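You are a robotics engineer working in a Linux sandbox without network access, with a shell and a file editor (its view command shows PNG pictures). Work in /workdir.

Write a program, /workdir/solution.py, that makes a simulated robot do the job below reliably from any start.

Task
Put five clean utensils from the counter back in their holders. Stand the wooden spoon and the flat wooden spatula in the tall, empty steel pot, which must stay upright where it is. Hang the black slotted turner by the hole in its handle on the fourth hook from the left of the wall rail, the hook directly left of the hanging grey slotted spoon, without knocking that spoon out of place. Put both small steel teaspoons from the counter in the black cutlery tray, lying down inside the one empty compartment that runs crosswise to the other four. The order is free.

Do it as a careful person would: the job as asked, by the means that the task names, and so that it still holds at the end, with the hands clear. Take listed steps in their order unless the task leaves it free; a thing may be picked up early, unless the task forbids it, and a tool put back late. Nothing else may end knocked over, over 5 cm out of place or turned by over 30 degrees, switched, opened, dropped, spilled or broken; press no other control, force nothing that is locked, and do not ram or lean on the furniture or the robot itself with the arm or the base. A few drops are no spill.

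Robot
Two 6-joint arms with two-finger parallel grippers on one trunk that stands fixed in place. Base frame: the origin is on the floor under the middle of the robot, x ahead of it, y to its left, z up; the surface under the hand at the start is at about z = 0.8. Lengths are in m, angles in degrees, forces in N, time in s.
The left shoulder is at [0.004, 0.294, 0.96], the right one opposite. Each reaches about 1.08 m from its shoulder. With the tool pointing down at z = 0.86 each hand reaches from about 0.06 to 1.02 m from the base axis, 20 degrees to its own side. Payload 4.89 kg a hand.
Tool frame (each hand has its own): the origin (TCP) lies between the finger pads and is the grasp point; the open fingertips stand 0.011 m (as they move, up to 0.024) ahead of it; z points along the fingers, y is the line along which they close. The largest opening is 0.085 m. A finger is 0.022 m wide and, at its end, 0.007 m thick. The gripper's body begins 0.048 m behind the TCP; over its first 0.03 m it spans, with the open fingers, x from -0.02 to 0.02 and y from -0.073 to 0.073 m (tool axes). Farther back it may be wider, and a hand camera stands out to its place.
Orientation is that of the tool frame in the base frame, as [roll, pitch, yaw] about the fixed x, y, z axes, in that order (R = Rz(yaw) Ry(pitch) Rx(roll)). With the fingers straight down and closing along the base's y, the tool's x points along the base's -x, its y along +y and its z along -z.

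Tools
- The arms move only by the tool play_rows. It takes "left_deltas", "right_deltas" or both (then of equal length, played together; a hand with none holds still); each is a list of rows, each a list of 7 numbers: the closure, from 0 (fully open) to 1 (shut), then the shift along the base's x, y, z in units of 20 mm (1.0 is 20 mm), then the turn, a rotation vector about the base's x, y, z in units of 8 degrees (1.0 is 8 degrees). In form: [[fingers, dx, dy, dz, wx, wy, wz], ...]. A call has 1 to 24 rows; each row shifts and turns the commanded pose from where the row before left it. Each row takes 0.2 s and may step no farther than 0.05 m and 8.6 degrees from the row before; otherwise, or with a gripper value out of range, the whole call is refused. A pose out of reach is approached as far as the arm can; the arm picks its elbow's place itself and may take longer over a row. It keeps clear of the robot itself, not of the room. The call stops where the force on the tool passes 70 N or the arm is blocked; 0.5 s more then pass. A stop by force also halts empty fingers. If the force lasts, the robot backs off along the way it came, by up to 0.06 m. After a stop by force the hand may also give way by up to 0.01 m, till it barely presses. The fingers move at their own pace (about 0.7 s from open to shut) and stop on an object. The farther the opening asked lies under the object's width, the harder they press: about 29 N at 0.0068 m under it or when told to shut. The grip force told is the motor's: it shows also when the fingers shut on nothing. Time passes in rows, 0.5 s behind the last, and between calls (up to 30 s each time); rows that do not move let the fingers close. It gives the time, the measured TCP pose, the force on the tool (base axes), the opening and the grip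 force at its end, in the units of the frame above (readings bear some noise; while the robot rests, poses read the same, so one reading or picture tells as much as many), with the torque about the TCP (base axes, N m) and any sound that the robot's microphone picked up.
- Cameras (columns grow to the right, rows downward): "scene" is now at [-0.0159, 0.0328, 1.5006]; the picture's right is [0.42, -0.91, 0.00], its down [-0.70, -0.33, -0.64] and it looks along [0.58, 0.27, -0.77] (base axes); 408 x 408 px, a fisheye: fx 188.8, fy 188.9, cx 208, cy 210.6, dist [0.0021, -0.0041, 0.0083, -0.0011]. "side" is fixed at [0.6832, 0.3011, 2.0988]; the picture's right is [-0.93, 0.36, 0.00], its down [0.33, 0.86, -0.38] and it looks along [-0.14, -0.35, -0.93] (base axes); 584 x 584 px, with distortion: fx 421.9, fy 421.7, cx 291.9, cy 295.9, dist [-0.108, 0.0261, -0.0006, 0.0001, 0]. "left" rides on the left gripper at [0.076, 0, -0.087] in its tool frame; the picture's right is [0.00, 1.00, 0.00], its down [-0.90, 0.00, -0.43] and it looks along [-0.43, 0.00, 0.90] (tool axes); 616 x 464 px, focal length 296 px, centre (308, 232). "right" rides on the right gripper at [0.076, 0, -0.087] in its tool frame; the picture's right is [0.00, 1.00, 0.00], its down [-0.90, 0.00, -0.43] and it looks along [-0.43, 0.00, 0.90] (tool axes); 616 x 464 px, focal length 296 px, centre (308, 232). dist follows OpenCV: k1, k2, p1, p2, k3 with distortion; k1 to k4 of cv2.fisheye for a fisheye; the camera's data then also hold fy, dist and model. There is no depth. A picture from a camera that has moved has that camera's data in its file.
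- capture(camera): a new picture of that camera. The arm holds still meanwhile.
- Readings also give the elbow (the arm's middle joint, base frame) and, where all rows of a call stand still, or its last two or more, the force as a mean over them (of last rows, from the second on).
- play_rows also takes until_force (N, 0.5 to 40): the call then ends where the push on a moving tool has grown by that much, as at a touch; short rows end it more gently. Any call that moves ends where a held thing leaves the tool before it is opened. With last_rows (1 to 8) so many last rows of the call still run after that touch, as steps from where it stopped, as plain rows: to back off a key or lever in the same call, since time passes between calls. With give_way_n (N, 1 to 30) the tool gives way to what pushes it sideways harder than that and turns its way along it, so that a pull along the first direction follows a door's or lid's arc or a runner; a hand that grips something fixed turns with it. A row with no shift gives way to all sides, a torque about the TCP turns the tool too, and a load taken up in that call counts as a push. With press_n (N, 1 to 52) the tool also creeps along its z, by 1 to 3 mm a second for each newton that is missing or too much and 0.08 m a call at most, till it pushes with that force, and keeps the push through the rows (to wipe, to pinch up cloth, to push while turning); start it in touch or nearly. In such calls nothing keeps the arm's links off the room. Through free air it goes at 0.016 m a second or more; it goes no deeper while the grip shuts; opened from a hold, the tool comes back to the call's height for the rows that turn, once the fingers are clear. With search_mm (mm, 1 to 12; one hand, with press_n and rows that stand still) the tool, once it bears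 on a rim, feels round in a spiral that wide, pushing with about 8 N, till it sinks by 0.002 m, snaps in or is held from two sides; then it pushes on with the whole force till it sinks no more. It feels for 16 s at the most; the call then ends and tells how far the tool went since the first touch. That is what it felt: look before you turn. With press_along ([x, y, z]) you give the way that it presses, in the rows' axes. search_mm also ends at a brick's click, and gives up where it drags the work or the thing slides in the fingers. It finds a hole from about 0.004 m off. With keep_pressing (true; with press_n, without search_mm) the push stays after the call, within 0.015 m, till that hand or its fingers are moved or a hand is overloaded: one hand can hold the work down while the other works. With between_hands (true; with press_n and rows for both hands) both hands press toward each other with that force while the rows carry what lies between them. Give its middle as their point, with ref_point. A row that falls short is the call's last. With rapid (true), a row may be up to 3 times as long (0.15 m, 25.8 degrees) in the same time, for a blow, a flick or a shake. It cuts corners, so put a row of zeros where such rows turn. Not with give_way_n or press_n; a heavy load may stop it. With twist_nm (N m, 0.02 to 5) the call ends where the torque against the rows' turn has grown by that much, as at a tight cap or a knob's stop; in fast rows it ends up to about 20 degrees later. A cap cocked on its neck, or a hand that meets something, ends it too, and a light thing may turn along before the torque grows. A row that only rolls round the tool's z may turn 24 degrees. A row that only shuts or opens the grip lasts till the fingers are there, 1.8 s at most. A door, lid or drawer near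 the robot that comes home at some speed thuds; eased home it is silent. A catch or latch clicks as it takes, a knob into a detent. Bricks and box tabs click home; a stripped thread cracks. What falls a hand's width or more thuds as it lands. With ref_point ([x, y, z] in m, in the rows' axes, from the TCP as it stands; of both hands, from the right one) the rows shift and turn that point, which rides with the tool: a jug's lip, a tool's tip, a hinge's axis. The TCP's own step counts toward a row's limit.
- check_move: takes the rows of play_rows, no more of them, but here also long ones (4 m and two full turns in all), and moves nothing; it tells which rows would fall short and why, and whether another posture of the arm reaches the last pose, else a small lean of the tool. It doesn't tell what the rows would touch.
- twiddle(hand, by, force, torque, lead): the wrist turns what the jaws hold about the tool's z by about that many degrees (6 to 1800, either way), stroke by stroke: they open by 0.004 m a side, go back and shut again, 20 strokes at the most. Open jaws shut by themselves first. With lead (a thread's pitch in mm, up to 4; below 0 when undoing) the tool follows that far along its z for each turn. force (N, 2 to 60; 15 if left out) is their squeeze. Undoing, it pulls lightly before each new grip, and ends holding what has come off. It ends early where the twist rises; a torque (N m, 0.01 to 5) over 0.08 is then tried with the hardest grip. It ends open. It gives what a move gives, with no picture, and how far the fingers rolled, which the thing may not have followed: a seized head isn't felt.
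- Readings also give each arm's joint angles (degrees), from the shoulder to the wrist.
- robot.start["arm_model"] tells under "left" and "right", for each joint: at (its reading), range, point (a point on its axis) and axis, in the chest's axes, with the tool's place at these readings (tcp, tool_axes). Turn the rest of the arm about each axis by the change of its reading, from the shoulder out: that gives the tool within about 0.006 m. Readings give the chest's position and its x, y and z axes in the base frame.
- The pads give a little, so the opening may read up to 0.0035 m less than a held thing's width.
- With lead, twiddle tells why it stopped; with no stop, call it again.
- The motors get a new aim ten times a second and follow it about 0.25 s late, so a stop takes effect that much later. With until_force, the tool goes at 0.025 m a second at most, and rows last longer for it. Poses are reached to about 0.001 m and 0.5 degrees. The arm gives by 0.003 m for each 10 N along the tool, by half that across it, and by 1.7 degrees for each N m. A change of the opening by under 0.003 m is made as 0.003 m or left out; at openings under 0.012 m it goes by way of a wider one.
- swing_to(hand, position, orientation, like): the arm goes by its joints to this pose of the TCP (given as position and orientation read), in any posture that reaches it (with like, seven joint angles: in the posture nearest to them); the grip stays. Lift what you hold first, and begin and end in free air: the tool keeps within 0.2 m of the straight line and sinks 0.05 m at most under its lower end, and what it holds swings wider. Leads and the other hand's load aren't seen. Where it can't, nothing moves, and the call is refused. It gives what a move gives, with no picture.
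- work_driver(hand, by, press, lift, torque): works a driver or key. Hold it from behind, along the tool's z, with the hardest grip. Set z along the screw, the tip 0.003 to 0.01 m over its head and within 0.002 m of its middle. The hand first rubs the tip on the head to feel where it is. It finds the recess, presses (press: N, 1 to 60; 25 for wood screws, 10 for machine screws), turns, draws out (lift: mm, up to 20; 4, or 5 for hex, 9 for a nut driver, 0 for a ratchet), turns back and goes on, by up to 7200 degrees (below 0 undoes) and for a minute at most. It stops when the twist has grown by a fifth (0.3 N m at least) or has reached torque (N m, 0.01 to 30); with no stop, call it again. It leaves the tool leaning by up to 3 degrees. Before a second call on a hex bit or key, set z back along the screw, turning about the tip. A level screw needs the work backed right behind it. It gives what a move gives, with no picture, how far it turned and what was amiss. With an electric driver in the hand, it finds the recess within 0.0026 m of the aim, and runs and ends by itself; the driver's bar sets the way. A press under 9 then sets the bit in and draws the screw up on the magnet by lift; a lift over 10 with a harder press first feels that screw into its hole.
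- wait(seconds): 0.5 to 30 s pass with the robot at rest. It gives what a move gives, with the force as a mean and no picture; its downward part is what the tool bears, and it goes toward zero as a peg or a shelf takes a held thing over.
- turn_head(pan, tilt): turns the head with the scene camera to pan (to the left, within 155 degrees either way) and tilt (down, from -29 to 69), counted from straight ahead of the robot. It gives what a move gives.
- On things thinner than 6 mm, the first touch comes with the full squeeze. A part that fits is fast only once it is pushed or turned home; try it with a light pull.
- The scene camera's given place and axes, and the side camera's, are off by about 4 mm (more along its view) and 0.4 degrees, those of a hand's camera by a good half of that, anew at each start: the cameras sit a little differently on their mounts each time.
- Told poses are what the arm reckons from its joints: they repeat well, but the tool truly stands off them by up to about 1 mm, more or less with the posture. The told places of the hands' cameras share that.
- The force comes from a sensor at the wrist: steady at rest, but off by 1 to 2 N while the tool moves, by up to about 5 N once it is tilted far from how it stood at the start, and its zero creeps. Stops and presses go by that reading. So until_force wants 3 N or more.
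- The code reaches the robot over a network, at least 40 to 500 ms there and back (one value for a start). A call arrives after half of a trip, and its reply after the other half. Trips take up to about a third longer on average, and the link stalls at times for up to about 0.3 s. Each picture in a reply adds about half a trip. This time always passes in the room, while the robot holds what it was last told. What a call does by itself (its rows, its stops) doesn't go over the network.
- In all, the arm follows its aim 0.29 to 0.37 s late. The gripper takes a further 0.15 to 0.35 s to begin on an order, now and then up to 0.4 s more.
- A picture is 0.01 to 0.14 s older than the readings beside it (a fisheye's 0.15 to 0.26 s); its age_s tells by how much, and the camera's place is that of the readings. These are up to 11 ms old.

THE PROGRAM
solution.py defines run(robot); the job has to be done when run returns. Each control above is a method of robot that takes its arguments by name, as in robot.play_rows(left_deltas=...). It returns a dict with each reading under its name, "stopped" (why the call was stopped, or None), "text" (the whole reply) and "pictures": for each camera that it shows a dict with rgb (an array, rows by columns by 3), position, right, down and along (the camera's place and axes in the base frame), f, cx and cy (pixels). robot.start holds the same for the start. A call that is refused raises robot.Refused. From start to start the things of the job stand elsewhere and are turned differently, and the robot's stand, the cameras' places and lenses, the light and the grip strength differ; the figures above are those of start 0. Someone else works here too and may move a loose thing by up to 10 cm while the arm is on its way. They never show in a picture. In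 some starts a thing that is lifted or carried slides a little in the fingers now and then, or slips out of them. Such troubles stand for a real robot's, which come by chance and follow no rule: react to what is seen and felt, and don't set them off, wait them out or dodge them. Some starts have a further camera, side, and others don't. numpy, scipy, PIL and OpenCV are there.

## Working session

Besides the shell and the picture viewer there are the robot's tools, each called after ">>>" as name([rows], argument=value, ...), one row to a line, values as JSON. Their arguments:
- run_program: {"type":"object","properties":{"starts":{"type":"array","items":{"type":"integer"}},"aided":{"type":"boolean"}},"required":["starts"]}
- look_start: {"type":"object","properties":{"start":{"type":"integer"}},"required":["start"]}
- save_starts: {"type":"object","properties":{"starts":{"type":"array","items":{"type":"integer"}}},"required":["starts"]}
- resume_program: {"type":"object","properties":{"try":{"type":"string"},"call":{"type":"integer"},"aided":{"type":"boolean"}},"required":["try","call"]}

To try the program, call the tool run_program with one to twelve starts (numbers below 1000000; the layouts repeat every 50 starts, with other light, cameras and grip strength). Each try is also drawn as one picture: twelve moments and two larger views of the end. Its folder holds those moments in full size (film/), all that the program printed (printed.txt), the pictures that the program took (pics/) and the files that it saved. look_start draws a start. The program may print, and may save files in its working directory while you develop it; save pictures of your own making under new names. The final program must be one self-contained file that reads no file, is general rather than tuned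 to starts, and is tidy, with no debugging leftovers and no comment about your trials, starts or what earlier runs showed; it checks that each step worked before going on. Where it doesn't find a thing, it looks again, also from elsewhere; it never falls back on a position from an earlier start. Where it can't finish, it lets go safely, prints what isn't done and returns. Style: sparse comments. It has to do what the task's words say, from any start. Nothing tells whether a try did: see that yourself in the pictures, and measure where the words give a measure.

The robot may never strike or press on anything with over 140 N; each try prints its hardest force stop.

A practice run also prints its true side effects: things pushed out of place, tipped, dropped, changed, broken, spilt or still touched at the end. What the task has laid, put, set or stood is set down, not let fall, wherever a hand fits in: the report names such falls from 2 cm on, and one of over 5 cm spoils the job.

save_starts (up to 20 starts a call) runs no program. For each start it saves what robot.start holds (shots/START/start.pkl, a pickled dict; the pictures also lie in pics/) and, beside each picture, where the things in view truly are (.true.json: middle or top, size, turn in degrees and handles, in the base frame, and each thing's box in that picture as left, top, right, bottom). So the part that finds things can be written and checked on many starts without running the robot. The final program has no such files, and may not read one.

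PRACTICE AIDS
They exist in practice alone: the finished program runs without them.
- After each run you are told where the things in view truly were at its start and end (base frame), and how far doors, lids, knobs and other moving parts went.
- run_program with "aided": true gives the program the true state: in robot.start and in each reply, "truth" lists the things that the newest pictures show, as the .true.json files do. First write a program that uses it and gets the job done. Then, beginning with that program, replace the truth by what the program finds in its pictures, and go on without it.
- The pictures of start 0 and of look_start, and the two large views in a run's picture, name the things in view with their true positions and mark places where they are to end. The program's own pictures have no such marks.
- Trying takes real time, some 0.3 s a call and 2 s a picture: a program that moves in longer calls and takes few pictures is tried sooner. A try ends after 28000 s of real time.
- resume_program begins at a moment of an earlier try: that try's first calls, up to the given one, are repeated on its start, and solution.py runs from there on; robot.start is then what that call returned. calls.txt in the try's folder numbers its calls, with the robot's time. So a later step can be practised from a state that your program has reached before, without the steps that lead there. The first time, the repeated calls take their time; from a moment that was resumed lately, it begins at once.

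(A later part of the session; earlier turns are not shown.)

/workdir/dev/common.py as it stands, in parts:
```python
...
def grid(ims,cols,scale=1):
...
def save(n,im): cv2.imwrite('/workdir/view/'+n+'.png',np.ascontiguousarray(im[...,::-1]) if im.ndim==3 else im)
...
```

```bash
cd /workdir; cat src/c_shapes.py src/d_view.py | cut -c1-200
```

```text
# ---------------------------------------------------------------- what things look like (mm)

class Shape:
    """An outline, as parts that must all show, each a list of strokes with the thing to their left.
    Polarity says how surely the thing is brighter (up to 1) or darker (down to -1) than what is behind it,
    strictness how much its weakest part counts."""

    def __init__(self, parts, channel='grey', polarity=0.0, strictness=0.5, step=0.002, R=np.eye(3)):
        points, tangents, labels = [], [], []
        for label, strokes in enumerate(parts):
            for stroke in strokes:
                stroke = np.asarray(stroke, float) @ R.T / 1000
                run = np.r_[0, np.cumsum(np.linalg.norm(np.diff(stroke, axis=0), axis=1))]
                at = np.linspace(0, run[-1], max(int(run[-1] / step), 3) + 1)
                knots = np.column_stack([np.interp(at, run, column) for column in stroke.T])
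                chords = np.diff(knots, axis=0)
                points.append(knots[:-1] + chords / 2)
                tangents.append(chords / np.linalg.norm(chords, axis=1, keepdims=True))
                labels += [label] * len(chords)
        self.points, self.tangents, self.labels = np.vstack(points), np.vstack(tangents), np.array(labels)
        self.reach = np.linalg.norm(self.points[:, :2], axis=1).max()
        self.round = np.linalg.norm(self.points[:, :2], axis=1).min() > 0.9 * self.reach
        self.channel, self.weights, self.strictness = channel, (polarity, 1 - abs(polarity)), strictness

    def at(self, pose):
        return self.points @ turn_of(pose).T + pose[:3]


def sides(sections, sight=-Z):
    """Both edges of a body along x as seen along sight; sections are (x, half width, half thickness, height)."""
    x, wide, thick, height = np.array(sections, float).T
    _, ny, nz = unit(np.cross(X, sight))
    extent = np.hypot(wide * ny, thick * nz) + 1e-9
    middle = np.column_stack([x, 0 * x, height])
    aside = np.column_stack([0 * x, wide ** 2 * ny / extent, thick ** 2 * nz / extent])
    return [middle - aside, (middle + aside)[::-1]]


def oval(centre, length, width, thickness, height):
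    t = np.radians(np.linspace(165, 0, 23))
    return [(centre + length * c, width * s, thickness * s, height) for c, s in zip(np.cos(t), np.sin(t))]


def ridge(line, width, sight=-Z):
    """Both edges of a thin bar along a line of points."""
    line = np.array(line, float)
    aside = np.cross(sight, np.gradient(line, axis=0))
    aside *= width / 2 / np.linalg.norm(aside, axis=1, keepdims=True)
    return [line + aside, (line - aside)[::-1]]


def ring(radius, width, height):
    circle = [bearing(angle) * (radius - width / 2) + Z * height for angle in range(0, 361, 6)]
    quarters = [circle[first:first + 16] for first in range(0, 60, 15)]
    return Shape([ridge(quarter, width) for quarter in quarters], polarity=0.5, step=0.004)


Scores = namedtuple('Scores', 'afar above between_fingers')


class Utensil:
    """A kind of utensil. Its body runs along x towards the head, and it counts as seen from the least scores on.
    It may be gripped at the spots (m along x), tilted by (pitch, roll), with the camera turned by one of the flips
    from the head's side; the first of each is best."""

    def __init__(self, name, body, looks, least, cell, spots, tilts, flips=(0,), slots=(), close_looks=None):
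        self.name, self.body, self.looks = name, [np.array(part, float) for part in body], looks
        self.least, self.cell, self.spots, self.tilts, self.flips = least, cell, spots, tilts, flips
        parts = [*map(sides, body[:-1]), sides(body[-1]) + list(slots)]
        self.lying, self.close = Shape(parts, *looks), Shape(parts, *(close_looks or looks))

    def section(self, spot):
        """Width and height of the middle at a spot, in m."""
        table = np.vstack(self.body) / 1000
        return 2 * np.interp(spot, table[:, 0], table[:, 1]), np.interp(spot, table[:, 0], table[:, 3])

    def outline(self, R, sight, anchor, last=np.inf, looks=None, step=0.002):
        """The body up to x = last, turned by R and seen along sight, from a point on it."""
        parts = [part[part[:, 0] <= last] - 1000 * np.array([anchor[0], 0, 0, anchor[2]]) for part in self.body]
        edges = [sides(part, R.T @ sight) for part in parts if len(part) > 1]
        return Shape(edges, *(looks or self.looks), step=step, R=R)


TEASPOON = Utensil(
    'teaspoon',
    [[(-70, 0, 0, 1), (-68, 3.2, 1, 1), (-60, 4.2, 1, 1), (-40, 3.7, 1, 3), (-15, 3, 1, 7), (5, 2.2, 1, 11),
      (20, 2.2, 1, 13)],
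     oval(46, 24, 14.5, 1, 10.5)],
    looks=('steel', 0.6), close_looks=('grey', 0.25, 0.0), least=Scores(0.38, 0.28, 0.15), cell=0.0015,
    spots=(-0.01, -0.019, 0.0, -0.035, -0.05), tilts=list(product((0, 15, 30, 45), (0, 6, -6, 12, -12))),
    flips=(0, 180))
WOODEN = dict(looks=('wood', 0.7), least=Scores(0.55, 0.62, 0.55), cell=0.003,
              spots=(-0.055, -0.035, -0.075, -0.095, 0.045), tilts=[(0, 0), (0, 10), (0, -10)])
SPOON = Utensil(
    'wooden spoon',
    [[(-150, 0, 0, 6), (-148, 5, 4, 6), (-143, 7, 5.5, 6), (-10, 6.2, 5.5, 6), (64, 5.8, 5.5, 6)],
     oval(107, 43.5, 24.5, 4, 8)],
    **WOODEN)
SPATULA = Utensil(
    'wooden spatula',
    [[(-151, 0, 0, 6), (-148, 7, 4, 6), (-139, 9.7, 5.5, 6), (-126, 9, 5.5, 6), (-112, 6.8, 5.5, 6),
      (-10, 6.2, 5.2, 6), (73, 5.7, 5, 6)],
     [(75, 6, 3, 5), (103, 28.5, 4, 6), (144, 28.5, 1, 10), (149, 0, 0, 10)]],
    **WOODEN)
TURNER = Utensil(
    'turner',
    [[(-168, 0, 0, 8), (-167.5, 3.3, 2.5, 8), (-166, 6.3, 4.3, 8), (-162, 10, 6, 8.2), (-155, 12.2, 7, 8.5),
      (-135, 12.7, 7.7, 9.3), (-110, 12.3, 7.6, 10.3), (-80, 10.5, 7, 11.5), (-44, 8, 6, 13)],
     [(-42, 4, 3, 13), (0, 4, 3, 17), (48, 4, 3, 10)],
     [(60, 22, 1, 7), (85, 36, 1, 4), (150, 40, 1, 2), (161, 32, 1, 2), (163, 0, 0, 2)]],
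    looks=('grey', 0.0), least=Scores(0.3, 0.3, 0.25), cell=0.0025, spots=(-0.024, -0.014), tilts=[(-25, 0), (-15, 0)],
    slots=[edge for y in (-20, -6.6, 6.6, 20) for edge in ridge([(90, y, 4), (141, y, 2)], 4)])
DARK = 'grey', -1.0
HOLE = np.array([-0.155, 0, 0.0085])
FOOT = np.array([0.15, 0, 0.005])

TRAY = Shape([[edge for y in (-177, 177) for edge in ridge([(-125, y, 50), (125, y, 50)], 6)],
              [edge for x in (-142, 142) for edge in ridge([(x, -160, 50), (x, 160, 50)], 6)],
              ridge([(-130, 105, 44), (130, 105, 44)], 3),
              [edge for x in (-68, 0, 68) for edge in ridge([(x, -165, 44), (x, 100, 44)], 3)]],
             polarity=0.3, step=0.005)
COMPARTMENT = np.array([0, 0.138, 0.004])
POT, BOWL, DISH = ring(63, 5.5, 116), ring(112, 6, 64), ring(84, 4, 28)
SCALES = Shape([[[(-99, -87, 15), (99, -87, 15)]], [[(111, -75, 15), (111, 75, 15)]],
                [[(99, 87, 15), (-99, 87, 15)]], [[(-111, 75, 15), (-111, -75, 15)]]], polarity=1.0, step=0.004)


def hook_shape(sight):
    """A rail hook from its free tip: prong, stem and, from the side, the seat between them."""
    prong = [(0, 0, 0), (1.3, 0, -12.4), (2.2, 0, -15.4), (4.6, 0, -18), (8.3, 0, -19)]
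    seat = [(8.3, 0, -19), (21.5, 0, -19), (25, 0, -18), (27.6, 0, -15.5), (28.5, 0, -12)]
    stem = [(28.5, 0, -12), (28.5, 0, 28)]
    lines = (prong, seat, stem) if abs(sight[1]) > 0.5 else (prong[:3], stem)
    return Shape([ridge(line, 3.5, sight) for line in lines], 'fine', step=0.001)


def finger_shape(R):
    """The open fingers' pads as their own camera sees them."""
    strokes = [[(-11, 42.5, -18), (-11, 42.5, 5)], [(-7, 42.5, 11), (7, 42.5, 11)],
               [(9.8, 43.5, 9.8), (9.8, 48.5, 9.8)], [(11, 49.5, 6), (11, 49.5, 1)]]
    pads = [[np.array(stroke)[::-side] * [1, side, 1] for stroke in strokes] for side in (1, -1)]
    return Shape(pads, *DARK, step=0.0007, R=R)


# ---------------------------------------------------------------- seeing

def edge_field(image, blur, knee):
    """Per pixel the way to the brighter side, as a vector that is the longer, up to 1, the clearer the edge."""
    smooth = cv2.GaussianBlur(image, (0, 0), blur)
    slope = np.dstack([cv2.Sobel(smooth, cv2.CV_32F, *order, scale=blur / 8) for order in ((1, 0), (0, 1))])
    return slope / (np.linalg.norm(slope, axis=2, keepdims=True) + knee)


class View:
    """A hand camera's picture. Poses of shapes in it are (x, y, z, angle about an axis, dip)."""

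    def __init__(self, picture, offset, opening=None):
        self.origin = np.array(picture['position']) + offset
        self.axes = np.array([picture[key] for key in ('right', 'down', 'along')], float)
        self.f, self.centre = picture['f'], np.array([picture['cx'], picture['cy']]) - 0.5
        rgb = picture['rgb'].astype(np.float32)
        self.clear = np.ones(rgb.shape[:2], np.float32)
        if opening is not None:
            self.mask_fingers(opening)
        plain = rgb.mean(2)
        grey = np.log(plain + 12)
        ground = rgb[(self.clear > 0) & (plain <= np.median(plain[self.clear > 0]))].mean(0) + 5
        wood = np.clip((rgb[..., 0] - rgb[..., 2] * ground[0] / ground[2]) / 60, 0, None)
        self.images = {'grey': grey, 'wood': wood, 'steel': grey - np.minimum(wood, 1.2), 'fine': plain / 500}
        self.fields = {}

    def mask_fingers(self, opening):
        half, tip = opening / 2, tip_ahead(opening)
        slabs = [[(0.011, half - 0.001, half + 0.009, tip), (0.012, half - 0.001, half + 0.016, tip - 0.04)],
                 [(0.018, half - 0.001, half + 0.03, tip - 0.04), (0.022, half - 0.001, 0.076, -0.07)]]
        for slab in slabs:
            for side in (1, -1):
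                corners = np.array([(end * x, side * y, z) for x, *ys, z in slab for y in ys for end in (1, -1)])
                seen = (corners - CAMERA) @ CAMERA_AXES.T
                pixels = self.centre + self.f * seen[:, :2] / seen[:, 2:]
                cv2.fillConvexPoly(self.clear, cv2.convexHull(pixels.astype(np.int32)), 0)
        self.clear[-18:] = 0

    def hide(self, points, channel=None):
        """Takes what an outline covers out of sight, or only out of one channel."""
        hull = cv2.convexHull(np.rint(self.project(points)).astype(np.int32))
        cv2.fillConvexPoly(self.images.get(channel, self.clear), hull, 0)
        self.fields = {}

    def project(self, points):
        seen = (points - self.origin) @ self.axes.T
        return self.centre + self.f * seen[..., :2] / np.maximum(seen[..., 2:], 1e-3)

    def sample(self, image, pixels):
        grid = np.clip(pixels, -9, 9999).astype(np.float32).reshape(-1, pixels.shape[-2], 2)
        return cv2.remap(image, grid, None, cv2.INTER_LINEAR).reshape(pixels.shape[:-1] + image.shape[2:])

    def agreement(self, shape, poses, blur, axis=Z):
        """For each pose, how well each point of the outline lies along an edge."""
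        key = shape.channel, blur
        if key not in self.fields:
            self.fields[key] = edge_field(self.images[shape.channel], blur, 0.03) * self.clear[..., None]
        turns = turn_of(poses, axis).swapaxes(1, 2)
        points = shape.points @ turns + poses[:, None, :3]
        pixels = self.project(points)
        along = self.project(points + 0.0005 * shape.tangents @ turns) - pixels
        edges = self.sample(self.fields[key], pixels)
        strength = np.hypot(edges[..., 0], edges[..., 1])
        cosine = edges[..., 0] * along[..., 1] - edges[..., 1] * along[..., 0]
        cosine /= strength * np.hypot(along[..., 0], along[..., 1]) + 1e-9
        return strength * (shape.weights[0] * cosine + shape.weights[1] * (2 * cosine ** 2 - 1))

    def parts(self, shape, pose, axis=Z):
        """For each part its mean agreement and the share of it that is in sight."""
        def pixels(points):
            return self.project(points @ turn_of(pose, axis).T + pose[:3])

        agree = self.agreement(shape, pose[None], 1.0, axis)[0]
        seen = self.sample(self.clear, pixels(shape.points))
        if shape.channel == 'steel':
            around = [shape.points + gap * np.cross(shape.tangents, Z) for gap in (0.004, 0.007, 0.01)]
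            shades = self.sample(self.images['steel'], pixels(np.array([shape.points * [1, 0.4, 1], *around])))
            agree = (agree + seen * np.tanh((shades[0] - shades[1:].max(0)) / 0.3)) / 2
        sizes, in_sight = np.bincount(shape.labels), np.bincount(shape.labels, seen)
        return np.bincount(shape.labels, agree) / np.maximum(in_sight, 0.4 * sizes), in_sight / sizes

    def score(self, shape, pose, axis=Z, whole=True):
        """From 0 (chance) to 1, held down by the weakest part. Unless whole, parts out of sight do not count."""
        parts, shares = self.parts(shape, pose, axis)
        parts = parts if whole else parts[shares > 0.3]
        return parts.mean() + shape.strictness * (parts.min() - parts.mean()) if len(parts) else 0.0

    def search(self, shape, area, cell, count):
        """Likely poses of a shape that lies on the counter, within area (x0, x1, y0, y1)."""
        pad = int(shape.reach / cell) + 2
        xs, ys = (np.arange(area[i] - pad * cell, area[i + 1] + pad * cell, cell) for i in (0, 2))
        height = COUNTER + shape.points[:, 2].mean()
        pixels = self.project(np.stack([*np.meshgrid(xs, ys), np.full((len(ys), len(xs)), height)], -1))
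        blur = 0.35 * cell * self.f / (self.origin[2] - height)
        field = edge_field(self.sample(cv2.GaussianBlur(self.images[shape.channel], (0, 0), blur), pixels), 0.8, 0.03)
        field = (field[..., 1] - 1j * field[..., 0]) * cv2.erode(self.sample(self.clear, pixels), np.ones((5, 5)))
        size = [cv2.getOptimalDFTSize(n) for n in field.shape]
        spectra = [fft.fft2(harmonic, size) for harmonic in (field, field ** 2 / (abs(field) + 1e-6))]
        best = np.full((len(ys) - 2 * pad, len(xs) - 2 * pad), -np.inf, np.float32)
        best_yaw = np.zeros_like(best)
        for yaw in np.arange(0, 360, 360 if shape.round else np.degrees(1.3 * cell / shape.reach)):
            turn = spin(Z * -yaw)
            spots = np.rint((shape.points @ turn)[:, 1::-1] / cell).astype(int)
            tangents = shape.tangents @ turn @ [1, 1j, 0]
            total = 0
            for power, (weight, spectrum) in enumerate(zip(shape.weights, spectra), 1):
                if weight:
                    stencil = np.zeros(size, np.complex64)
                    np.add.at(stencil, tuple(spots.T), weight * tangents ** power)
                    total = total + spectrum * fft.fft2(stencil).conj()
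            match = fft.ifft2(total).real[pad:len(ys) - pad, pad:len(xs) - pad]
            best_yaw[match > best] = yaw
            best = np.maximum(best, match)
        peaks = np.argwhere(best == ndimage.maximum_filter(best, int(0.02 / cell)))
        peaks = peaks[np.argsort(-best[tuple(peaks.T)])[:count]]
        return [self.settle(shape, (xs[j + pad], ys[i + pad], COUNTER, best_yaw[i, j])) for i, j in peaks]

    def settle(self, shape, pose, span=0.0):
        """The best fitting pose on the counter near the given one."""
        moves = [X, Y] if shape.round else [X, Y, turning(shape.reach)]
        return fit([self], shape, pose, moves, [span] * len(moves))


def turning(radius):
    """The move of a pose's angle that carries a point at this radius by one metre."""
    return 0, 0, 0, np.degrees(1 / radius)


def best_trial(views, shape, trials, blur, axis=Z):
    chunks = np.array_split(trials, len(trials) // 3000 + 1)
    totals = [sum(view.agreement(shape, chunk, blur, axis).sum(1) for view in views) for chunk in chunks]
    return np.concatenate(totals).argmax()


def fit(views, shape, pose, moves, spans=(), axis=Z):
    """Varies a pose by the moves till the outline fits best, after a scan over the spans (m) of the moves."""
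    def mix(ranges):
        return np.stack(np.meshgrid(*ranges), -1).reshape(-1, len(moves)) @ moves

    moves = np.array([np.r_[move, 0, 0][:5] for move in moves])
    pose = np.r_[pose, 0.0, 0.0][:5]
    pixel = np.linalg.norm(views[0].origin - pose[:3]) / views[0].f
    if any(spans):
        scans = [np.linspace(-span, span, 2 * int(span / pixel / 2) + 1) * (span > 2 * pixel) for span in spans]
        trials = pose + mix(scans)
        pose = trials[best_trial(views, shape, trials, 1.5, axis)]
    steps = mix([(0, -pixel, pixel)] * len(moves))
    for blur, size in ((1.5, 1), (1.0, 0.5), (1.0, 0.2)):
        for _ in range(6):
            step = best_trial(views, shape, pose + size * steps, blur, axis)
            if step == 0:
                break
            pose = pose + size * steps[step]
    return pose


def find(views, shape, cell, least):
    """Places on the counter where a shape shows well in some view, by how much all views support them."""
    found = []
    for view in views:
        x, y, _ = view.origin
        area = np.r_[np.clip((x - 0.08, x + 0.34), *WORKTOP[0]), np.clip((y - 0.3, y + 0.3), *WORKTOP[1])]
        for place in view.search(shape, area, cell, 4):
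            if view.score(shape, place) > least:
                scores = np.array([other.score(shape, other.settle(shape, place)) for other in views])
                found.append((view.score(shape, place) + np.maximum(scores - 0.3, 0).sum(), place))
    return sorted(found, key=lambda entry: -entry[0])


def overlaps(outline, others):
    return any((cdist(outline[:, :2], other[:, :2]).min(1) < 0.012).mean() > 0.5 for other in others)


def find_new(views, earlier, shape, cell, near):
    """Places near a point, each end at any height, by how much better the views show a shape than earlier ones."""
    def support(views, place):
        return np.mean(sorted(view.score(shape, view.settle(shape, place)) for view in views)[-3:])

    found, lifts = [], np.array(list(product(np.arange(0, 0.13, 0.004), repeat=2))).T
    moves = [X, Y, Z, turning(shape.reach), (0, *turning(shape.reach))]
    for view in views:
        for place in view.search(shape, np.repeat(near[:2], 2) + (-0.12, 0.12, -0.12, 0.12), cell, 4):
            ends = place[:3] + np.outer((-shape.reach, shape.reach), bearing(place[3]))
            rays = (view.origin - ends) / (view.origin[2] - COUNTER)
            tail, head = ends[:, None] + lifts[..., None] * rays[:, None]
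            x, y, z = (head - tail).T
            trials = np.column_stack([(tail + head) / 2, azimuth((x, y)), azimuth((np.hypot(x, y), -z))])
            place = fit(views, shape, trials[best_trial(views, shape, trials, 1.5)], moves)
            found.append((support(views, place) - support(earlier, fit(earlier, shape, place, moves)), place))
    return sorted(found, key=lambda entry: -entry[0])
```

```bash
cd /workdir; cat runs/029_start44/printed.txt; wc -l runs/029_start44/calls.txt; sed -n 60,135p runs/029_start44/calls.txt | cut -c1-220; ls runs/029_start44 runs/029_start44/pics | head -40
```

```text
Done: the turner on its hook
Setback: the grip failed at the teaspoon
Setback: the teaspoon had to be drawn clear first
Setback: the teaspoon is not where it was
Setback: the teaspoon is not where it was
Setback: the teaspoon had to be drawn clear first
Setback: the teaspoon had to be drawn clear first
Setback: the teaspoon slipped out
Setback: the teaspoon had to be drawn clear first
Setback: the teaspoon had to be drawn clear first
Not done: both teaspoons in the tray
Done: the wooden spoon and spatula in the pot
479 runs/029_start44/calls.txt
60 139.1 s play_rows
61 139.6 s capture
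62 141.8 s play_rows
63 142.2 s capture
64 144.4 s play_rows
65 144.8 s capture
66 147.6 s play_rows
67 148.0 s capture
68 150.4 s play_rows
69 150.8 s capture
70 153.1 s play_rows
71 153.5 s capture
72 155.8 s play_rows
73 157.6 s play_rows
74 160.4 s play_rows
75 165.1 s play_rows
76 170.1 s play_rows
77 174.3 s play_rows
78 174.7 s capture
79 179.2 s play_rows
80 180.7 s check_move
81 185.5 s play_rows
82 185.9 s capture
83 187.1 s check_move
84 188.8 s play_rows
85 191.2 s play_rows
86 196.0 s play_rows
87 196.4 s capture
88 199.9 s play_rows
89 202.2 s play_rows
90 203.8 s play_rows
91 205.7 s play_rows
92 207.5 s play_rows
93 210.3 s play_rows
94 215.2 s play_rows
95 218.2 s play_rows
96 218.6 s capture
97 221.3 s play_rows
98 221.7 s capture
99 224.4 s play_rows
100 224.8 s capture
101 228.7 s play_rows
102 232.2 s play_rows
103 232.6 s capture
104 235.4 s play_rows
105 235.9 s capture
106 238.8 s play_rows
107 239.2 s capture
108 243.7 s play_rows
109 259.6 s play_rows
110 260.1 s capture
111 264.8 s play_rows
112 265.8 s check_move
113 270.4 s play_rows
114 270.8 s capture
115 271.9 s check_move
116 273.5 s play_rows
117 275.8 s play_rows
118 280.6 s play_rows
119 281.0 s capture
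120 284.5 s play_rows
121 286.7 s play_rows
122 288.4 s play_rows
123 290.2 s play_rows
124 292.8 s play_rows
125 298.7 s play_rows
126 300.3 s play_rows
127 300.7 s capture
128 303.2 s play_rows
129 308.8 s play_rows
130 310.4 s play_rows
131 312.3 s play_rows
132 314.5 s play_rows
133 317.3 s play_rows
134 321.8 s play_rows
135 326.2 s play_rows
runs/029_start44:
calls.txt
film
film.png
pics
printed.txt
solution.py

runs/029_start44/pics:
000_left.json
000_left.png
000_right.json
000_right.png
000_scene.json
000_scene.png
000_side.json
000_side.png
005_right.json
005_right.png
008_left.json
008_left.png
012_left.json
012_left.png
015_left.json
015_left.png
017_left.json
017_left.png
021_right.json
021_right.png
024_right.json
024_right.png
026_right.json
026_right.png
031_right.json
031_right.png
035_left.json
035_left.png
038_right.json
038_right.png
045_right.json
```

```bash
cd /workdir; ls runs/029_start44/pics/*.png | xargs -n1 basename | tr '\n' ' '; cat dev/fs.py dev/lg.sh dev/dl.sh
```

```text
000_left.png 000_right.png 000_scene.png 000_side.png 005_right.png 008_left.png 012_left.png 015_left.png 017_left.png 021_right.png 024_right.png 026_right.png 031_right.png 035_left.png 038_right.png 045_right.png 054_left.png 057_left.png 059_left.png 061_left.png 064_left.png 066_left.png 068_left.png 070_left.png 073_left.png 075_left.png 078_left.png 080_left.png 082_left.png 085_left.png 087_left.png 089_left.png 099_right.png 104_left.png 110_left.png 120_left.png 123_left.png 125_left.png 129_right.png 131_right.png 133_right.png 137_right.png 141_right.png 147_right.png 156_right.png 167_right.png 171_left.png 177_left.png 187_left.png 189_left.png 191_left.png 193_left.png 197_right.png 199_right.png 201_right.png 203_right.png 207_right.png 211_left.png 217_left.png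 221_left.png 223_left.png 225_left.png 227_left.png 231_right.png 233_right.png 235_right.png 237_right.png 241_right.png 246_left.png 252_left.png 256_left.png 258_left.png 260_left.png 262_left.png 265_right.png 268_right.png 270_right.png 272_right.png 276_right.png 280_left.png 285_left.png 295_left.png 297_left.png 299_left.png 301_left.png 304_right.png 306_right.png 309_right.png 311_right.png 314_right.png 319_left.png 324_left.png 333_left.png 336_left.png 338_left.png 340_left.png 343_right.png 345_right.png 347_right.png 349_right.png 353_right.png 357_left.png 362_left.png 375_left.png 377_left.png 379_left.png 381_left.png 384_right.png 386_right.png 388_right.png 390_right.png 394_right.png 400_right.png 405_right.png 414_left.png 416_left.png 418_left.png 420_left.png 424_right.png 426_right.png 428_right.png 430_right.png 434_right.png 439_right.png 444_right.png 453_left.png 455_left.png 458_left.png 460_left.png 463_right.png 465_right.png 467_right.png 469_right.png 473_right.png 477_left.png 482_left.png 491_right.png 503_left.png 507_left.png 512_left.png 522_right.png 533_left.png """fs.py RUN idx[:zoom],... cols [scale]: shots with fitted outlines; zoom crops round the last outline"""
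import sys
from common import *
d=glob.glob(f'/workdir/runs/{sys.argv[1]}')[0]; cols=int(sys.argv[3]); sc=float(sys.argv[4]) if len(sys.argv)>4 else 1
fits=[]
if os.path.exists(d+'/fits.pkl'):
    f=open(d+'/fits.pkl','rb')
    while True:
        try: fits.append(pickle.load(f))
        except EOFError: break
ims=[]
for tok in sys.argv[2].split(','):
    i,*z=tok.split(':'); i=int(i); k=float(z[0]) if z else 1
    p=pickle.load(open(glob.glob(f'{d}/shot{i:03d}*.pkl')[0],'rb')); im=(255*(p['rgb']/255.)**0.75).astype(np.uint8)
    F=[x for x in fits if x[0]==i and (x[2]>0.25 or not p['tag'].startswith('count_laid'))]; o=np.zeros(2,int)
    if z:
        w,h=int(616/k),int(464/k); c=F[-1][1].mean(0) if F else np.array([308,232])
        o=np.clip(c-[w/2,h/2],0,[616-w,464-h]).astype(int); im=cv2.resize(im[o[1]:o[1]+h,o[0]:o[0]+w],(616,464),interpolation=cv2.INTER_CUBIC)
    im=cv2.resize(im,None,fx=sc,fy=sc,interpolation=cv2.INTER_AREA) if sc!=1 else im.copy()
    for _,px,s in F:
        for u in np.rint((px-o+0.5)*k*sc-0.5).astype(int):
            if 0<=u[0]<im.shape[1] and 0<=u[1]<im.shape[0]: im[u[1],u[0]]=(255,0,0)
    cv2.putText(im,f"{i} {p['tag']} "+' '.join(f'{x[2]:.2f}' for x in F[:4]),(3,14),0,0.45,(255,255,0),1); ims.append(im)
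save('a',grid(ims,cols))
#!/bin/sh
# brief log
grep -E "${2:-^PRINT|^plan|covered|confirm|sight_hook<|count_(hung|stood)<|fixture<|sight<(stand|lay)}" /workdir/runs/$1/log.txt | grep -v '^[0-9]' | sed 's/   score //; s/<[a-z_]* / /; s/  */ /g' | cut -c1-${3:-110}
#!/bin/sh
awk '/count_hung/{f=1} f' /workdir/runs/$1/log.txt | grep -E "^PRINT (DROP|truth|Setback)|^plan tea|^raised|drag|grip<take.*w 0.00|find 0.07" | sed -E 's/stopped in.*/STOP/; s/  */ /g; s/^(raised) \[[^]]*\] [0-9.]+ ([^ ]+ [^ ]+).*/\1 \2/; s/^(find) 0.07 [0-9.]+ ([^ ]+ [^ ]+).*/\1 \2/; s/PRINT //; s/^[0-9]+ . grip<take.* w ([0-9.]+).*/w \1/' | awk '/^plan/{p=$0; next} p{print p; p=""} {print}' | cut -c1-130
```

```bash
cd /workdir; cat > dev/mp.py <<'E'
"""mp.py RUN n,n,... cols scale [crop x0,y0,x1,y1]: montage of a run's pics"""
import sys
from common import *
d=f'/workdir/runs/{sys.argv[1]}/pics'; cols=int(sys.argv[3]); sc=float(sys.argv[4])
ims=[]
for t in sys.argv[2].split(','):
    f=glob.glob(f'{d}/{int(t):03d}_*.png')[0]; im=cv2.imread(f)[...,::-1]
    im=(255*(im/255.)**0.75).astype(np.uint8)
    if len(sys.argv)>5:
        x0,y0,x1,y1=map(int,sys.argv[5].split(',')); im=im[y0:y1,x0:x1]
    im=cv2.resize(im,None,fx=sc,fy=sc,interpolation=cv2.INTER_AREA if sc<1 else cv2.INTER_CUBIC)
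    cv2.putText(im,os.path.basename(f),(3,14),0,0.45,(255,255,0),1); ims.append(im)
save('a',grid(ims,cols))
E
cd dev; python3 mp.py 029_start44 104,110,141,147,156,171,177,211,217,246,252,280,285,319,324,357 4 0.7
```

```text
(no output)
```

View /workdir/view/a.png

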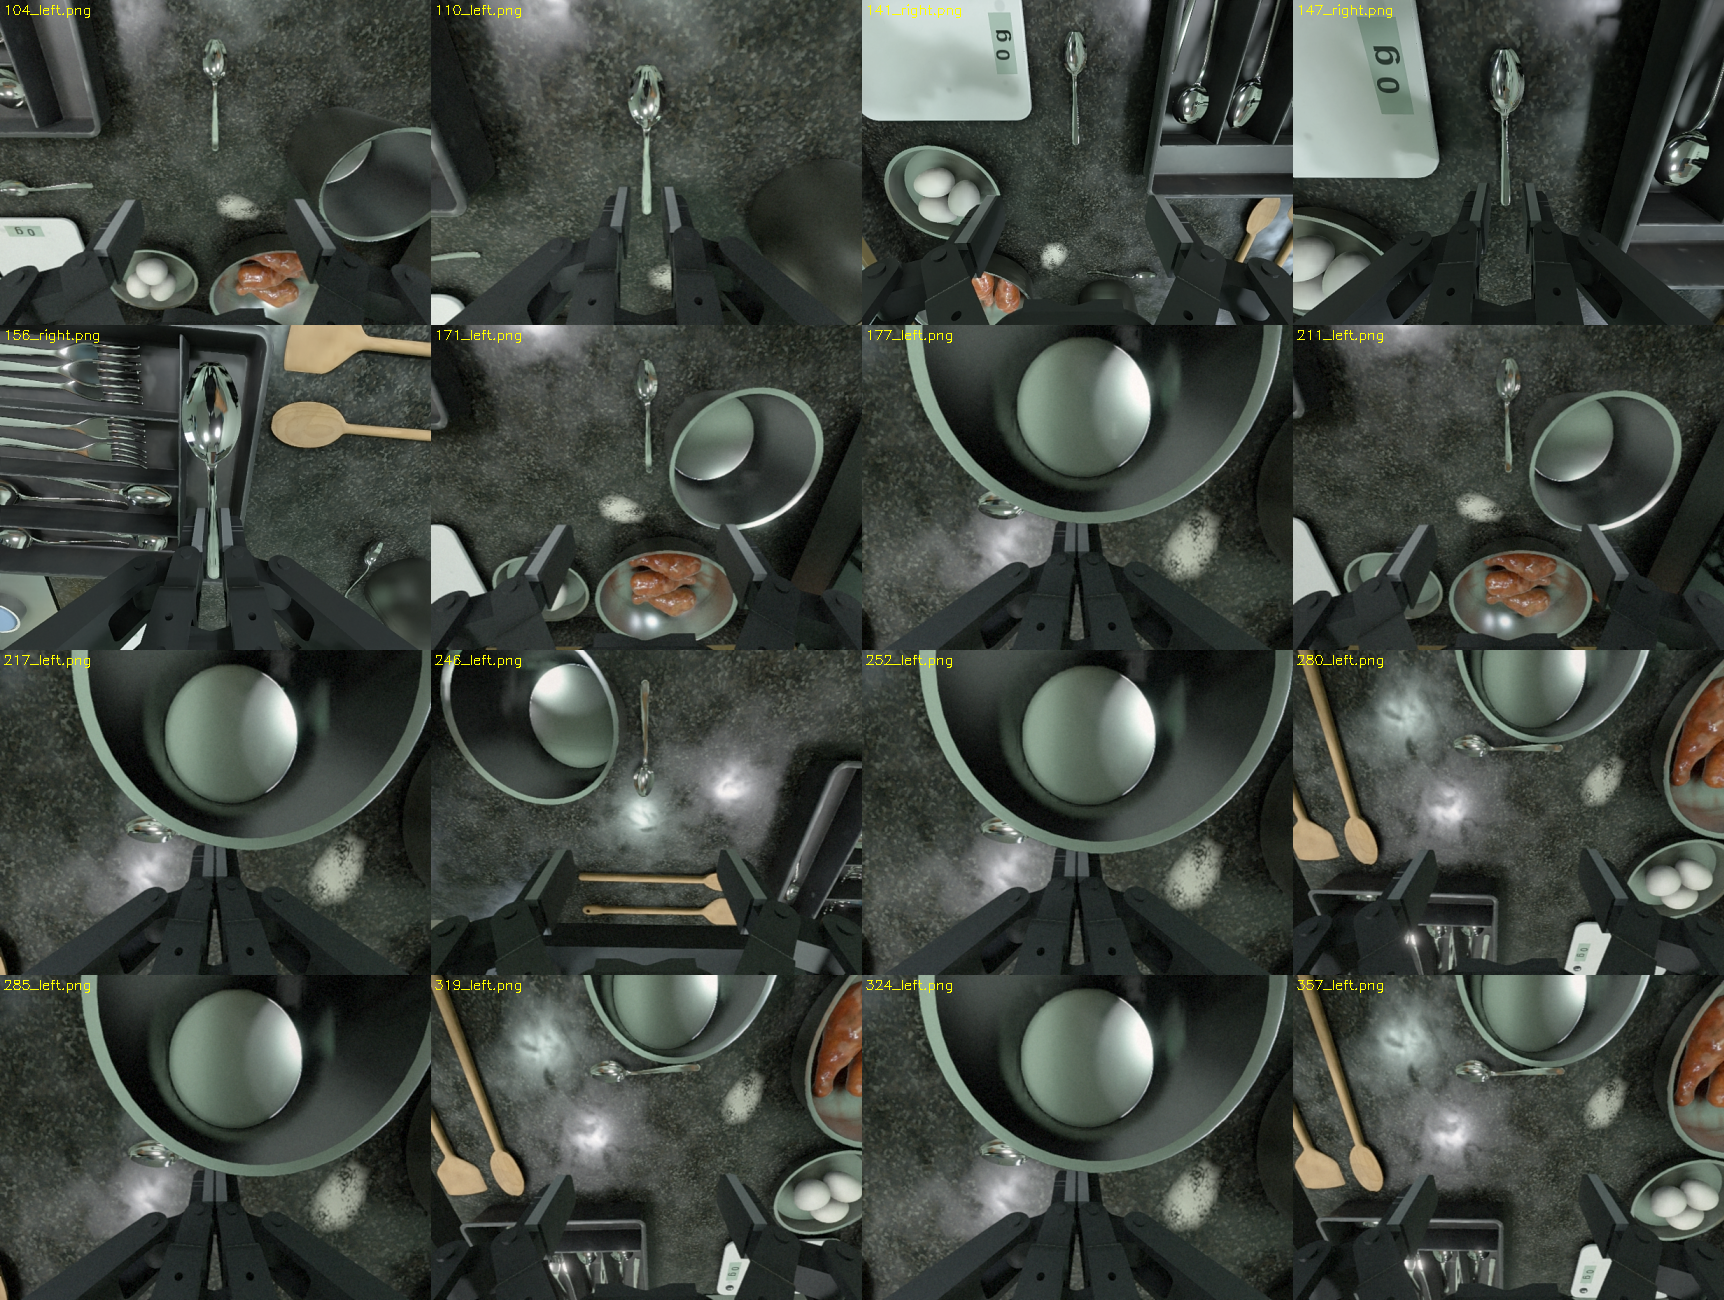

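```bash
cd /workdir/dev; python3 mp.py 029_start44 362,375,394,400,405,414,434,439,444,473,477,482 4 0.7; cd ..; awk 'NR>=150 && NR<=165 || NR>=300 && NR<=400' runs/029_start44/calls.txt | tr '\n' ';' | sed 's/play_rows/p/g; s/capture/CAP/g; s/check_move/chk/g'
```

```text
150 362.4 s p;151 365.2 s p;152 370.4 s p;153 373.9 s p;154 374.3 s CAP;155 377.0 s p;156 377.4 s CAP;157 380.1 s p;158 380.5 s CAP;159 384.0 s p;160 384.4 s CAP;161 386.9 s p;162 389.9 s p;163 390.4 s CAP;164 393.2 s p;165 393.7 s CAP;300 759.3 s CAP;301 762.2 s p;302 762.6 s CAP;303 766.2 s p;304 766.7 s CAP;305 769.3 s p;306 788.9 s p;307 789.3 s CAP;308 793.9 s p;309 795.0 s chk;310 799.7 s p;311 800.1 s CAP;312 801.1 s chk;313 806.0 s p;314 808.2 s p;315 813.0 s p;316 813.5 s CAP;317 817.0 s p;318 819.2 s p;319 820.9 s p;320 822.7 s p;321 825.3 s p;322 831.1 s p;323 834.9 s p;324 836.8 s p;325 839.6 s p;326 844.4 s p;327 847.8 s p;328 848.3 s CAP;329 850.9 s p;330 851.4 s CAP;331 854.0 s p;332 854.5 s CAP;333 857.9 s p;334 858.4 s CAP;335 860.8 s p;336 863.8 s p;337 864.3 s CAP;338 867.1 s p;339 867.6 s CAP;340 870.4 s p;341 870.9 s CAP;342 874.5 s p;343 875.0 s CAP;344 877.2 s p;345 911.7 s p;346 912.1 s CAP;347 916.8 s p;348 918.0 s chk;349 923.9 s p;350 925.1 s p;351 925.5 s CAP;352 926.8 s chk;353 930.8 s p;354 933.0 s p;355 937.8 s p;356 938.3 s CAP;357 941.8 s p;358 944.1 s p;359 945.7 s p;360 949.4 s p;361 951.0 s p;362 953.8 s p;363 959.2 s p;364 962.3 s p;365 962.7 s CAP;366 965.5 s p;367 965.9 s CAP;368 968.6 s p;369 969.0 s CAP;370 972.5 s p;371 972.9 s CAP;372 975.2 s p;373 978.6 s p;374 979.0 s CAP;375 981.9 s p;376 982.3 s CAP;377 985.2 s p;378 985.6 s CAP;379 989.3 s p;380 989.7 s CAP;381 992.4 s p;382 1026.8 s p;383 1027.3 s CAP;384 1031.9 s p;385 1033.1 s chk;386 1038.9 s p;387 1040.2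 s p;388 1040.6 s CAP;389 1041.8 s chk;390 1046.0 s p;391 1048.5 s p;392 1053.3 s p;393 1053.7 s CAP;394 1057.2 s p;395 1059.3 s p;396 1061.0 s p;397 1064.6 s p;398 1066.2 s p;399 1069.0 s p;400 1074.5 s p;
```

View /workdir/view/a.png

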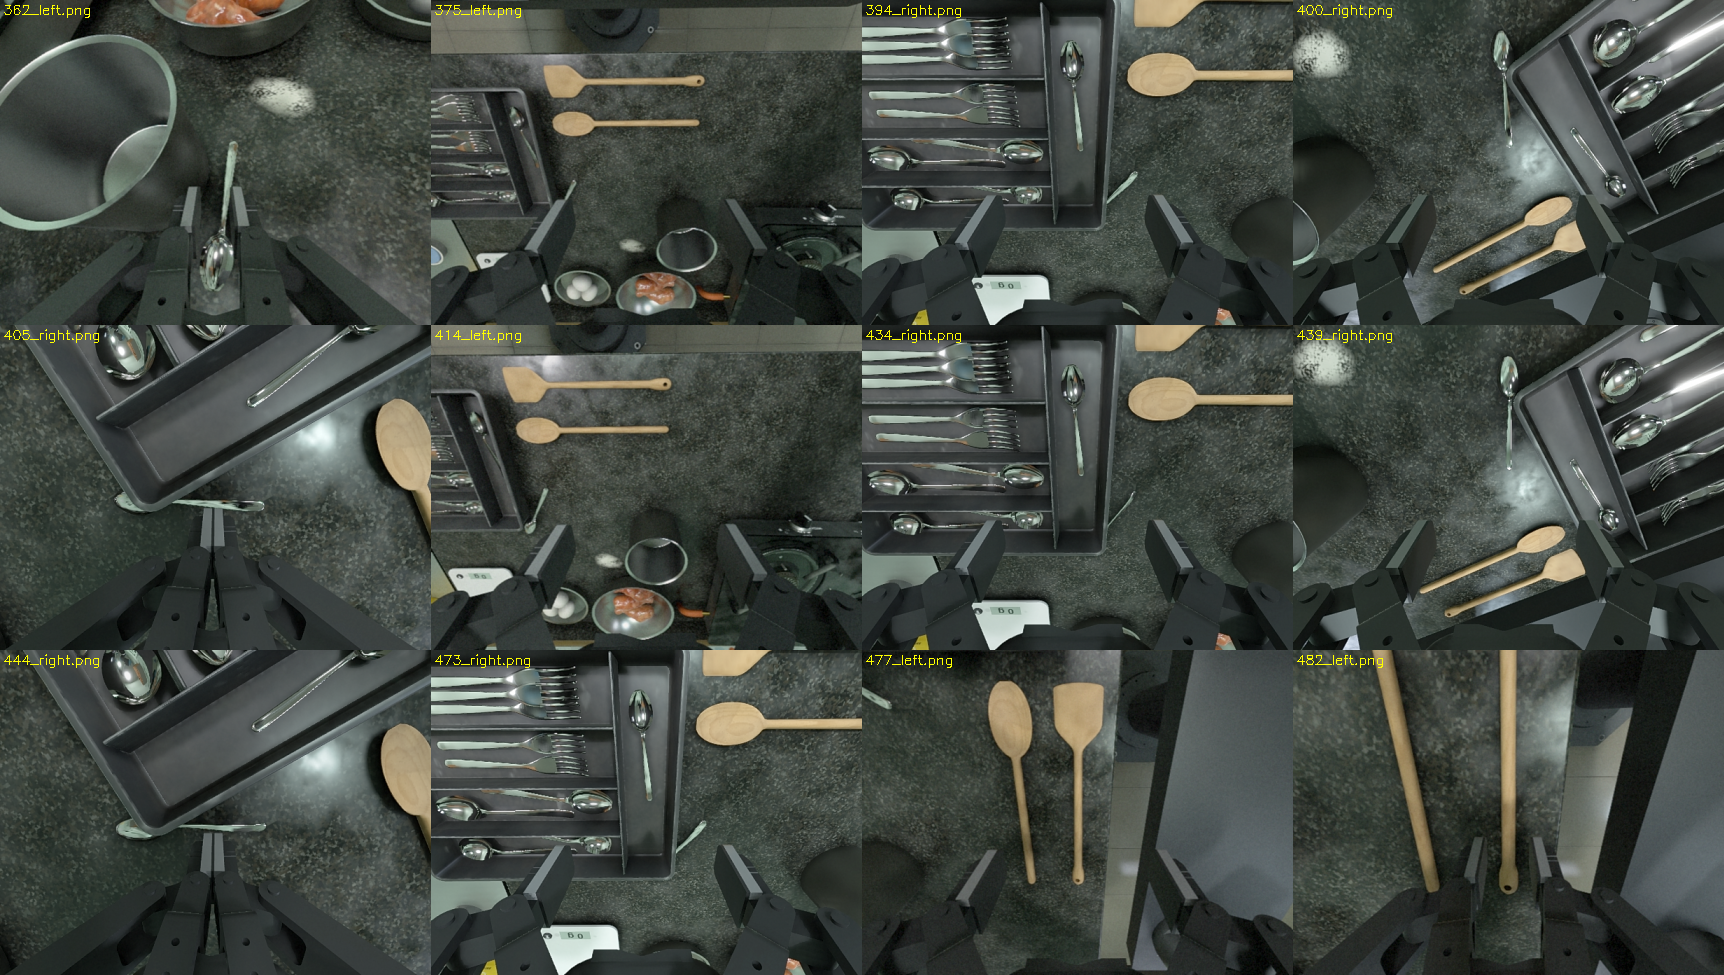

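```bash
cd /workdir; dev/build.sh dev; cat src/x_drop.py src/x_two.py src/x_hold.py
```

```text
1154 ../solution.py

# (dx, dy, height, yaw, roll) from the compartment's middle
DROPS = [[(0.0, 0.06, 0.03, 180, 0), (0.162, -0.1, 0.03, 90, 0), (0.15, 0.16, 0.08, 180, 80), (0.15, 0.16, 0.08, 180, -80), None,
          (0.16, -0.07, 0.13, 130, 0), (0.12, 0, 0.13, 0, 0)],
         [(0.15, 0.16, 0.13, 180, 80), (0.02, 0.05, 0.07, 180, 25), (0.175, 0, 0.13, 190, 0), (0.05, 0, 0.13, 100, 0), None,
          (0.145, -0.02, 0.13, 140, 0), (0.07, 0.035, 0.13, 160, 0), (0.04, 0, 0.13, 180, 0)]]
def run(robot):
    job = Job(robot); kinds = [TEASPOON, SPATULA, SPOON]
    job.chore([TURNER] + kinds, 1, job.hang, job.count_hung)
    todo = list(DROPS[int(job.fixtures[POT][1] > 0.25)])
    def do():
        if not todo or todo[0] is None:
            job.lay(); del todo[:1]; return
        middle, heading = job.compartment()
        arm = job.take([TEASPOON]); g = arm.load; d = todo.pop(0)
        def at(h, flip): return g.hand_for(np.zeros(3), middle + (d[0], d[1], h), dipped(d[3] + flip, 0) @ spin(X * d[4]))
        flip = 0 if arm.reaches(*at(d[2], 0)) else 180
        arm.move(*at(0.15, flip), pace=0.7); arm.feel(*at(d[2], flip), pace=0.11); note('PRINT DROP', d)
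        arm.grip(0.014); arm.grip(0.02); arm.play(arm.line(arm.aim, at(0.15, flip), 0.5)); arm.grip(0)
    def count():
        n = job.count_laid()
        note('PRINT truth', [(t['centre'], t['yaw'], t['tilt']) for t in job.left.readings.get('truth', []) if t['name'] == 'teaspoon'], 'count', n)
        return 0 if todo else n
    for _ in range(2):
        before = len(todo)
        ok = job.chore(kinds, 2, do, count)
        if ok or len(todo) == before: break
    print(ok)
    job.attempt(job.clear_hands)

TEASPOON.spots = (0.004, -0.004, -0.012, -0.02, -0.035, -0.05)
def run(robot):
    job = Job(robot)
    chores = [('the turner on its hook', [TURNER, TEASPOON, SPATULA, SPOON], 1, job.hang, job.count_hung),
              ('both teaspoons in the tray', [TEASPOON, SPATULA, SPOON], 2, job.lay, job.count_laid)]
    for name, *chore in chores:
        print(f'{"Done" if job.chore(*chore) else "Not done"}: {name}')

def run(robot):
    job = Job(robot); kinds = [TURNER, TEASPOON, SPATULA, SPOON]
    for i in range(20):
        job.refresh(kinds); job.misses.clear()
        spot = (0.004, -0.01)[i % 2]; TEASPOON.spots = (spot,)
        state = ['missed']
        def do():
            job.lying.sort(key=lambda e: np.linalg.norm(e[1][:2] - (0.6, 0.0)))
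            c = job.carried
            try: arm = job.take([TEASPOON])
            except Setback:
                if job.carried > c: state[0] = 'lift'
                raise
            state[0] = 'late'; g = arm.load; w = arm.width
            for d in (-0.05, 0.05, -0.05): arm.shift(X * d, pace=0.15)
            arm.shift(X * 0.05 - Z * 0.07, pace=0.3)
            p, R = g.touch; arm.feel(p - Z * 0.004, R, pace=0.07)
            state[0] = f'ok {w:.4f} {arm.width:.4f}'
            arm.shift(Z * 0.002); arm.release(0.01); job.lying.append((TEASPOON, g.place))
        job.attempt(do); note('PRINT RESULT', spot, state[0])
        for arm in job.arms: arm.lost = None
```

>>> run_program(starts=[44], aided=true)

```text
start 44: the program ran to its end; ended at 645 s after 246 calls; force stops 0; side effects: none; picture: runs/030_start44/film.png
truly, at the start (base frame, m): wooden spoon middle [0.37, 0.12, 0.808], turned -90.0 degrees; oil pot top [0.616, 0.244, 0.804], turned -130.0 degrees; wooden spatula middle [0.29, 0.12, 0.806], turned -90.0 degrees; turner middle [0.59, -0.01, 0.81], turned -180.0 degrees; fourth utensil rail hook top [0.937, -0.057, 1.405], turned -90.0 degrees; teaspoon middle [0.55, 0.08, 0.807], turned -180.0 degrees; cutlery tray top [0.44, -0.092, 0.804], turned 0.0 degrees; teaspoon middle [0.68, -0.18, 0.807], turned -90.0 degrees; slotted spoon middle [0.938, -0.15, 1.247], turned 173.0 degrees
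truly, at the end (base frame, m): wooden spoon middle [0.653, 0.245, 0.934], turned -170.0 degrees; oil pot top [0.614, 0.243, 0.804], turned -131.0 degrees; wooden spatula middle [0.662, 0.232, 0.914], turned 170.0 degrees; turner middle [0.94, -0.057, 1.246], turned 7.0 degrees; fourth utensil rail hook top [0.937, -0.057, 1.405], turned -90.0 degrees; teaspoon middle [0.402, -0.092, 0.811], turned -175.0 degrees; cutlery tray top [0.44, -0.092, 0.804], turned 0.0 degrees; teaspoon middle [0.481, -0.095, 0.811], turned -170.0 degrees; slotted spoon middle [0.938, -0.15, 1.247], turned 173.0 degrees; right burner knob middle [0.561, 0.557, 0.858], turned to -0.0 degrees (shut 0.0, open 170.0); middle burner knob middle [0.567, 0.72, 0.858], turned to -0.0 degrees (shut 0.0, open 170.0); fried drumstick middle [0.615, 0.788, 0.936], turned -90.0 degrees; pan support middle [0.682, 0.511, 0.912], turned -94.0 degrees; sponge middle [0.538, -0.445, 0.816]; fried thigh middle [0.665, 0.739, 0.938], turned -90.0 degrees; mesh colander middle [0.659, 0.798, 0.945], turned -90.0 degrees
truly, parts that move: right burner knob turns from 0 (shut) to 170 (open) degrees: -0 at the start, -0 to -0 on the way, -0 at the end; middle burner knob turns from 0 (shut) to 170 (open) degrees: -0 at the start, -0 to -0 on the way, -0 at the end; top right unit drawer slides from 0 (shut) to 595 (open) mm: 0 at the start, 0 to 0 on the way, 0 at the end; socket switch turns from -7 (shut) to 7 (open) degrees: -7 at the start, -7 to -7 on the way, -7 at the end; second socket switch turns from -7 (shut) to 7 (open) degrees: 7 at the start, 7 to 7 on the way, 7 at the end; kitchen scale tare button slides from 0 (shut) to 2 (open) mm: -0 at the start, -0 to -0 on the way, -0 at the end
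Done: the turner on its hook
Setback: a finger came down on something at the teaspoon
Done: both teaspoons in the tray
Setback: the wooden spatula slipped out
Done: the wooden spoon and spatula in the pot
```

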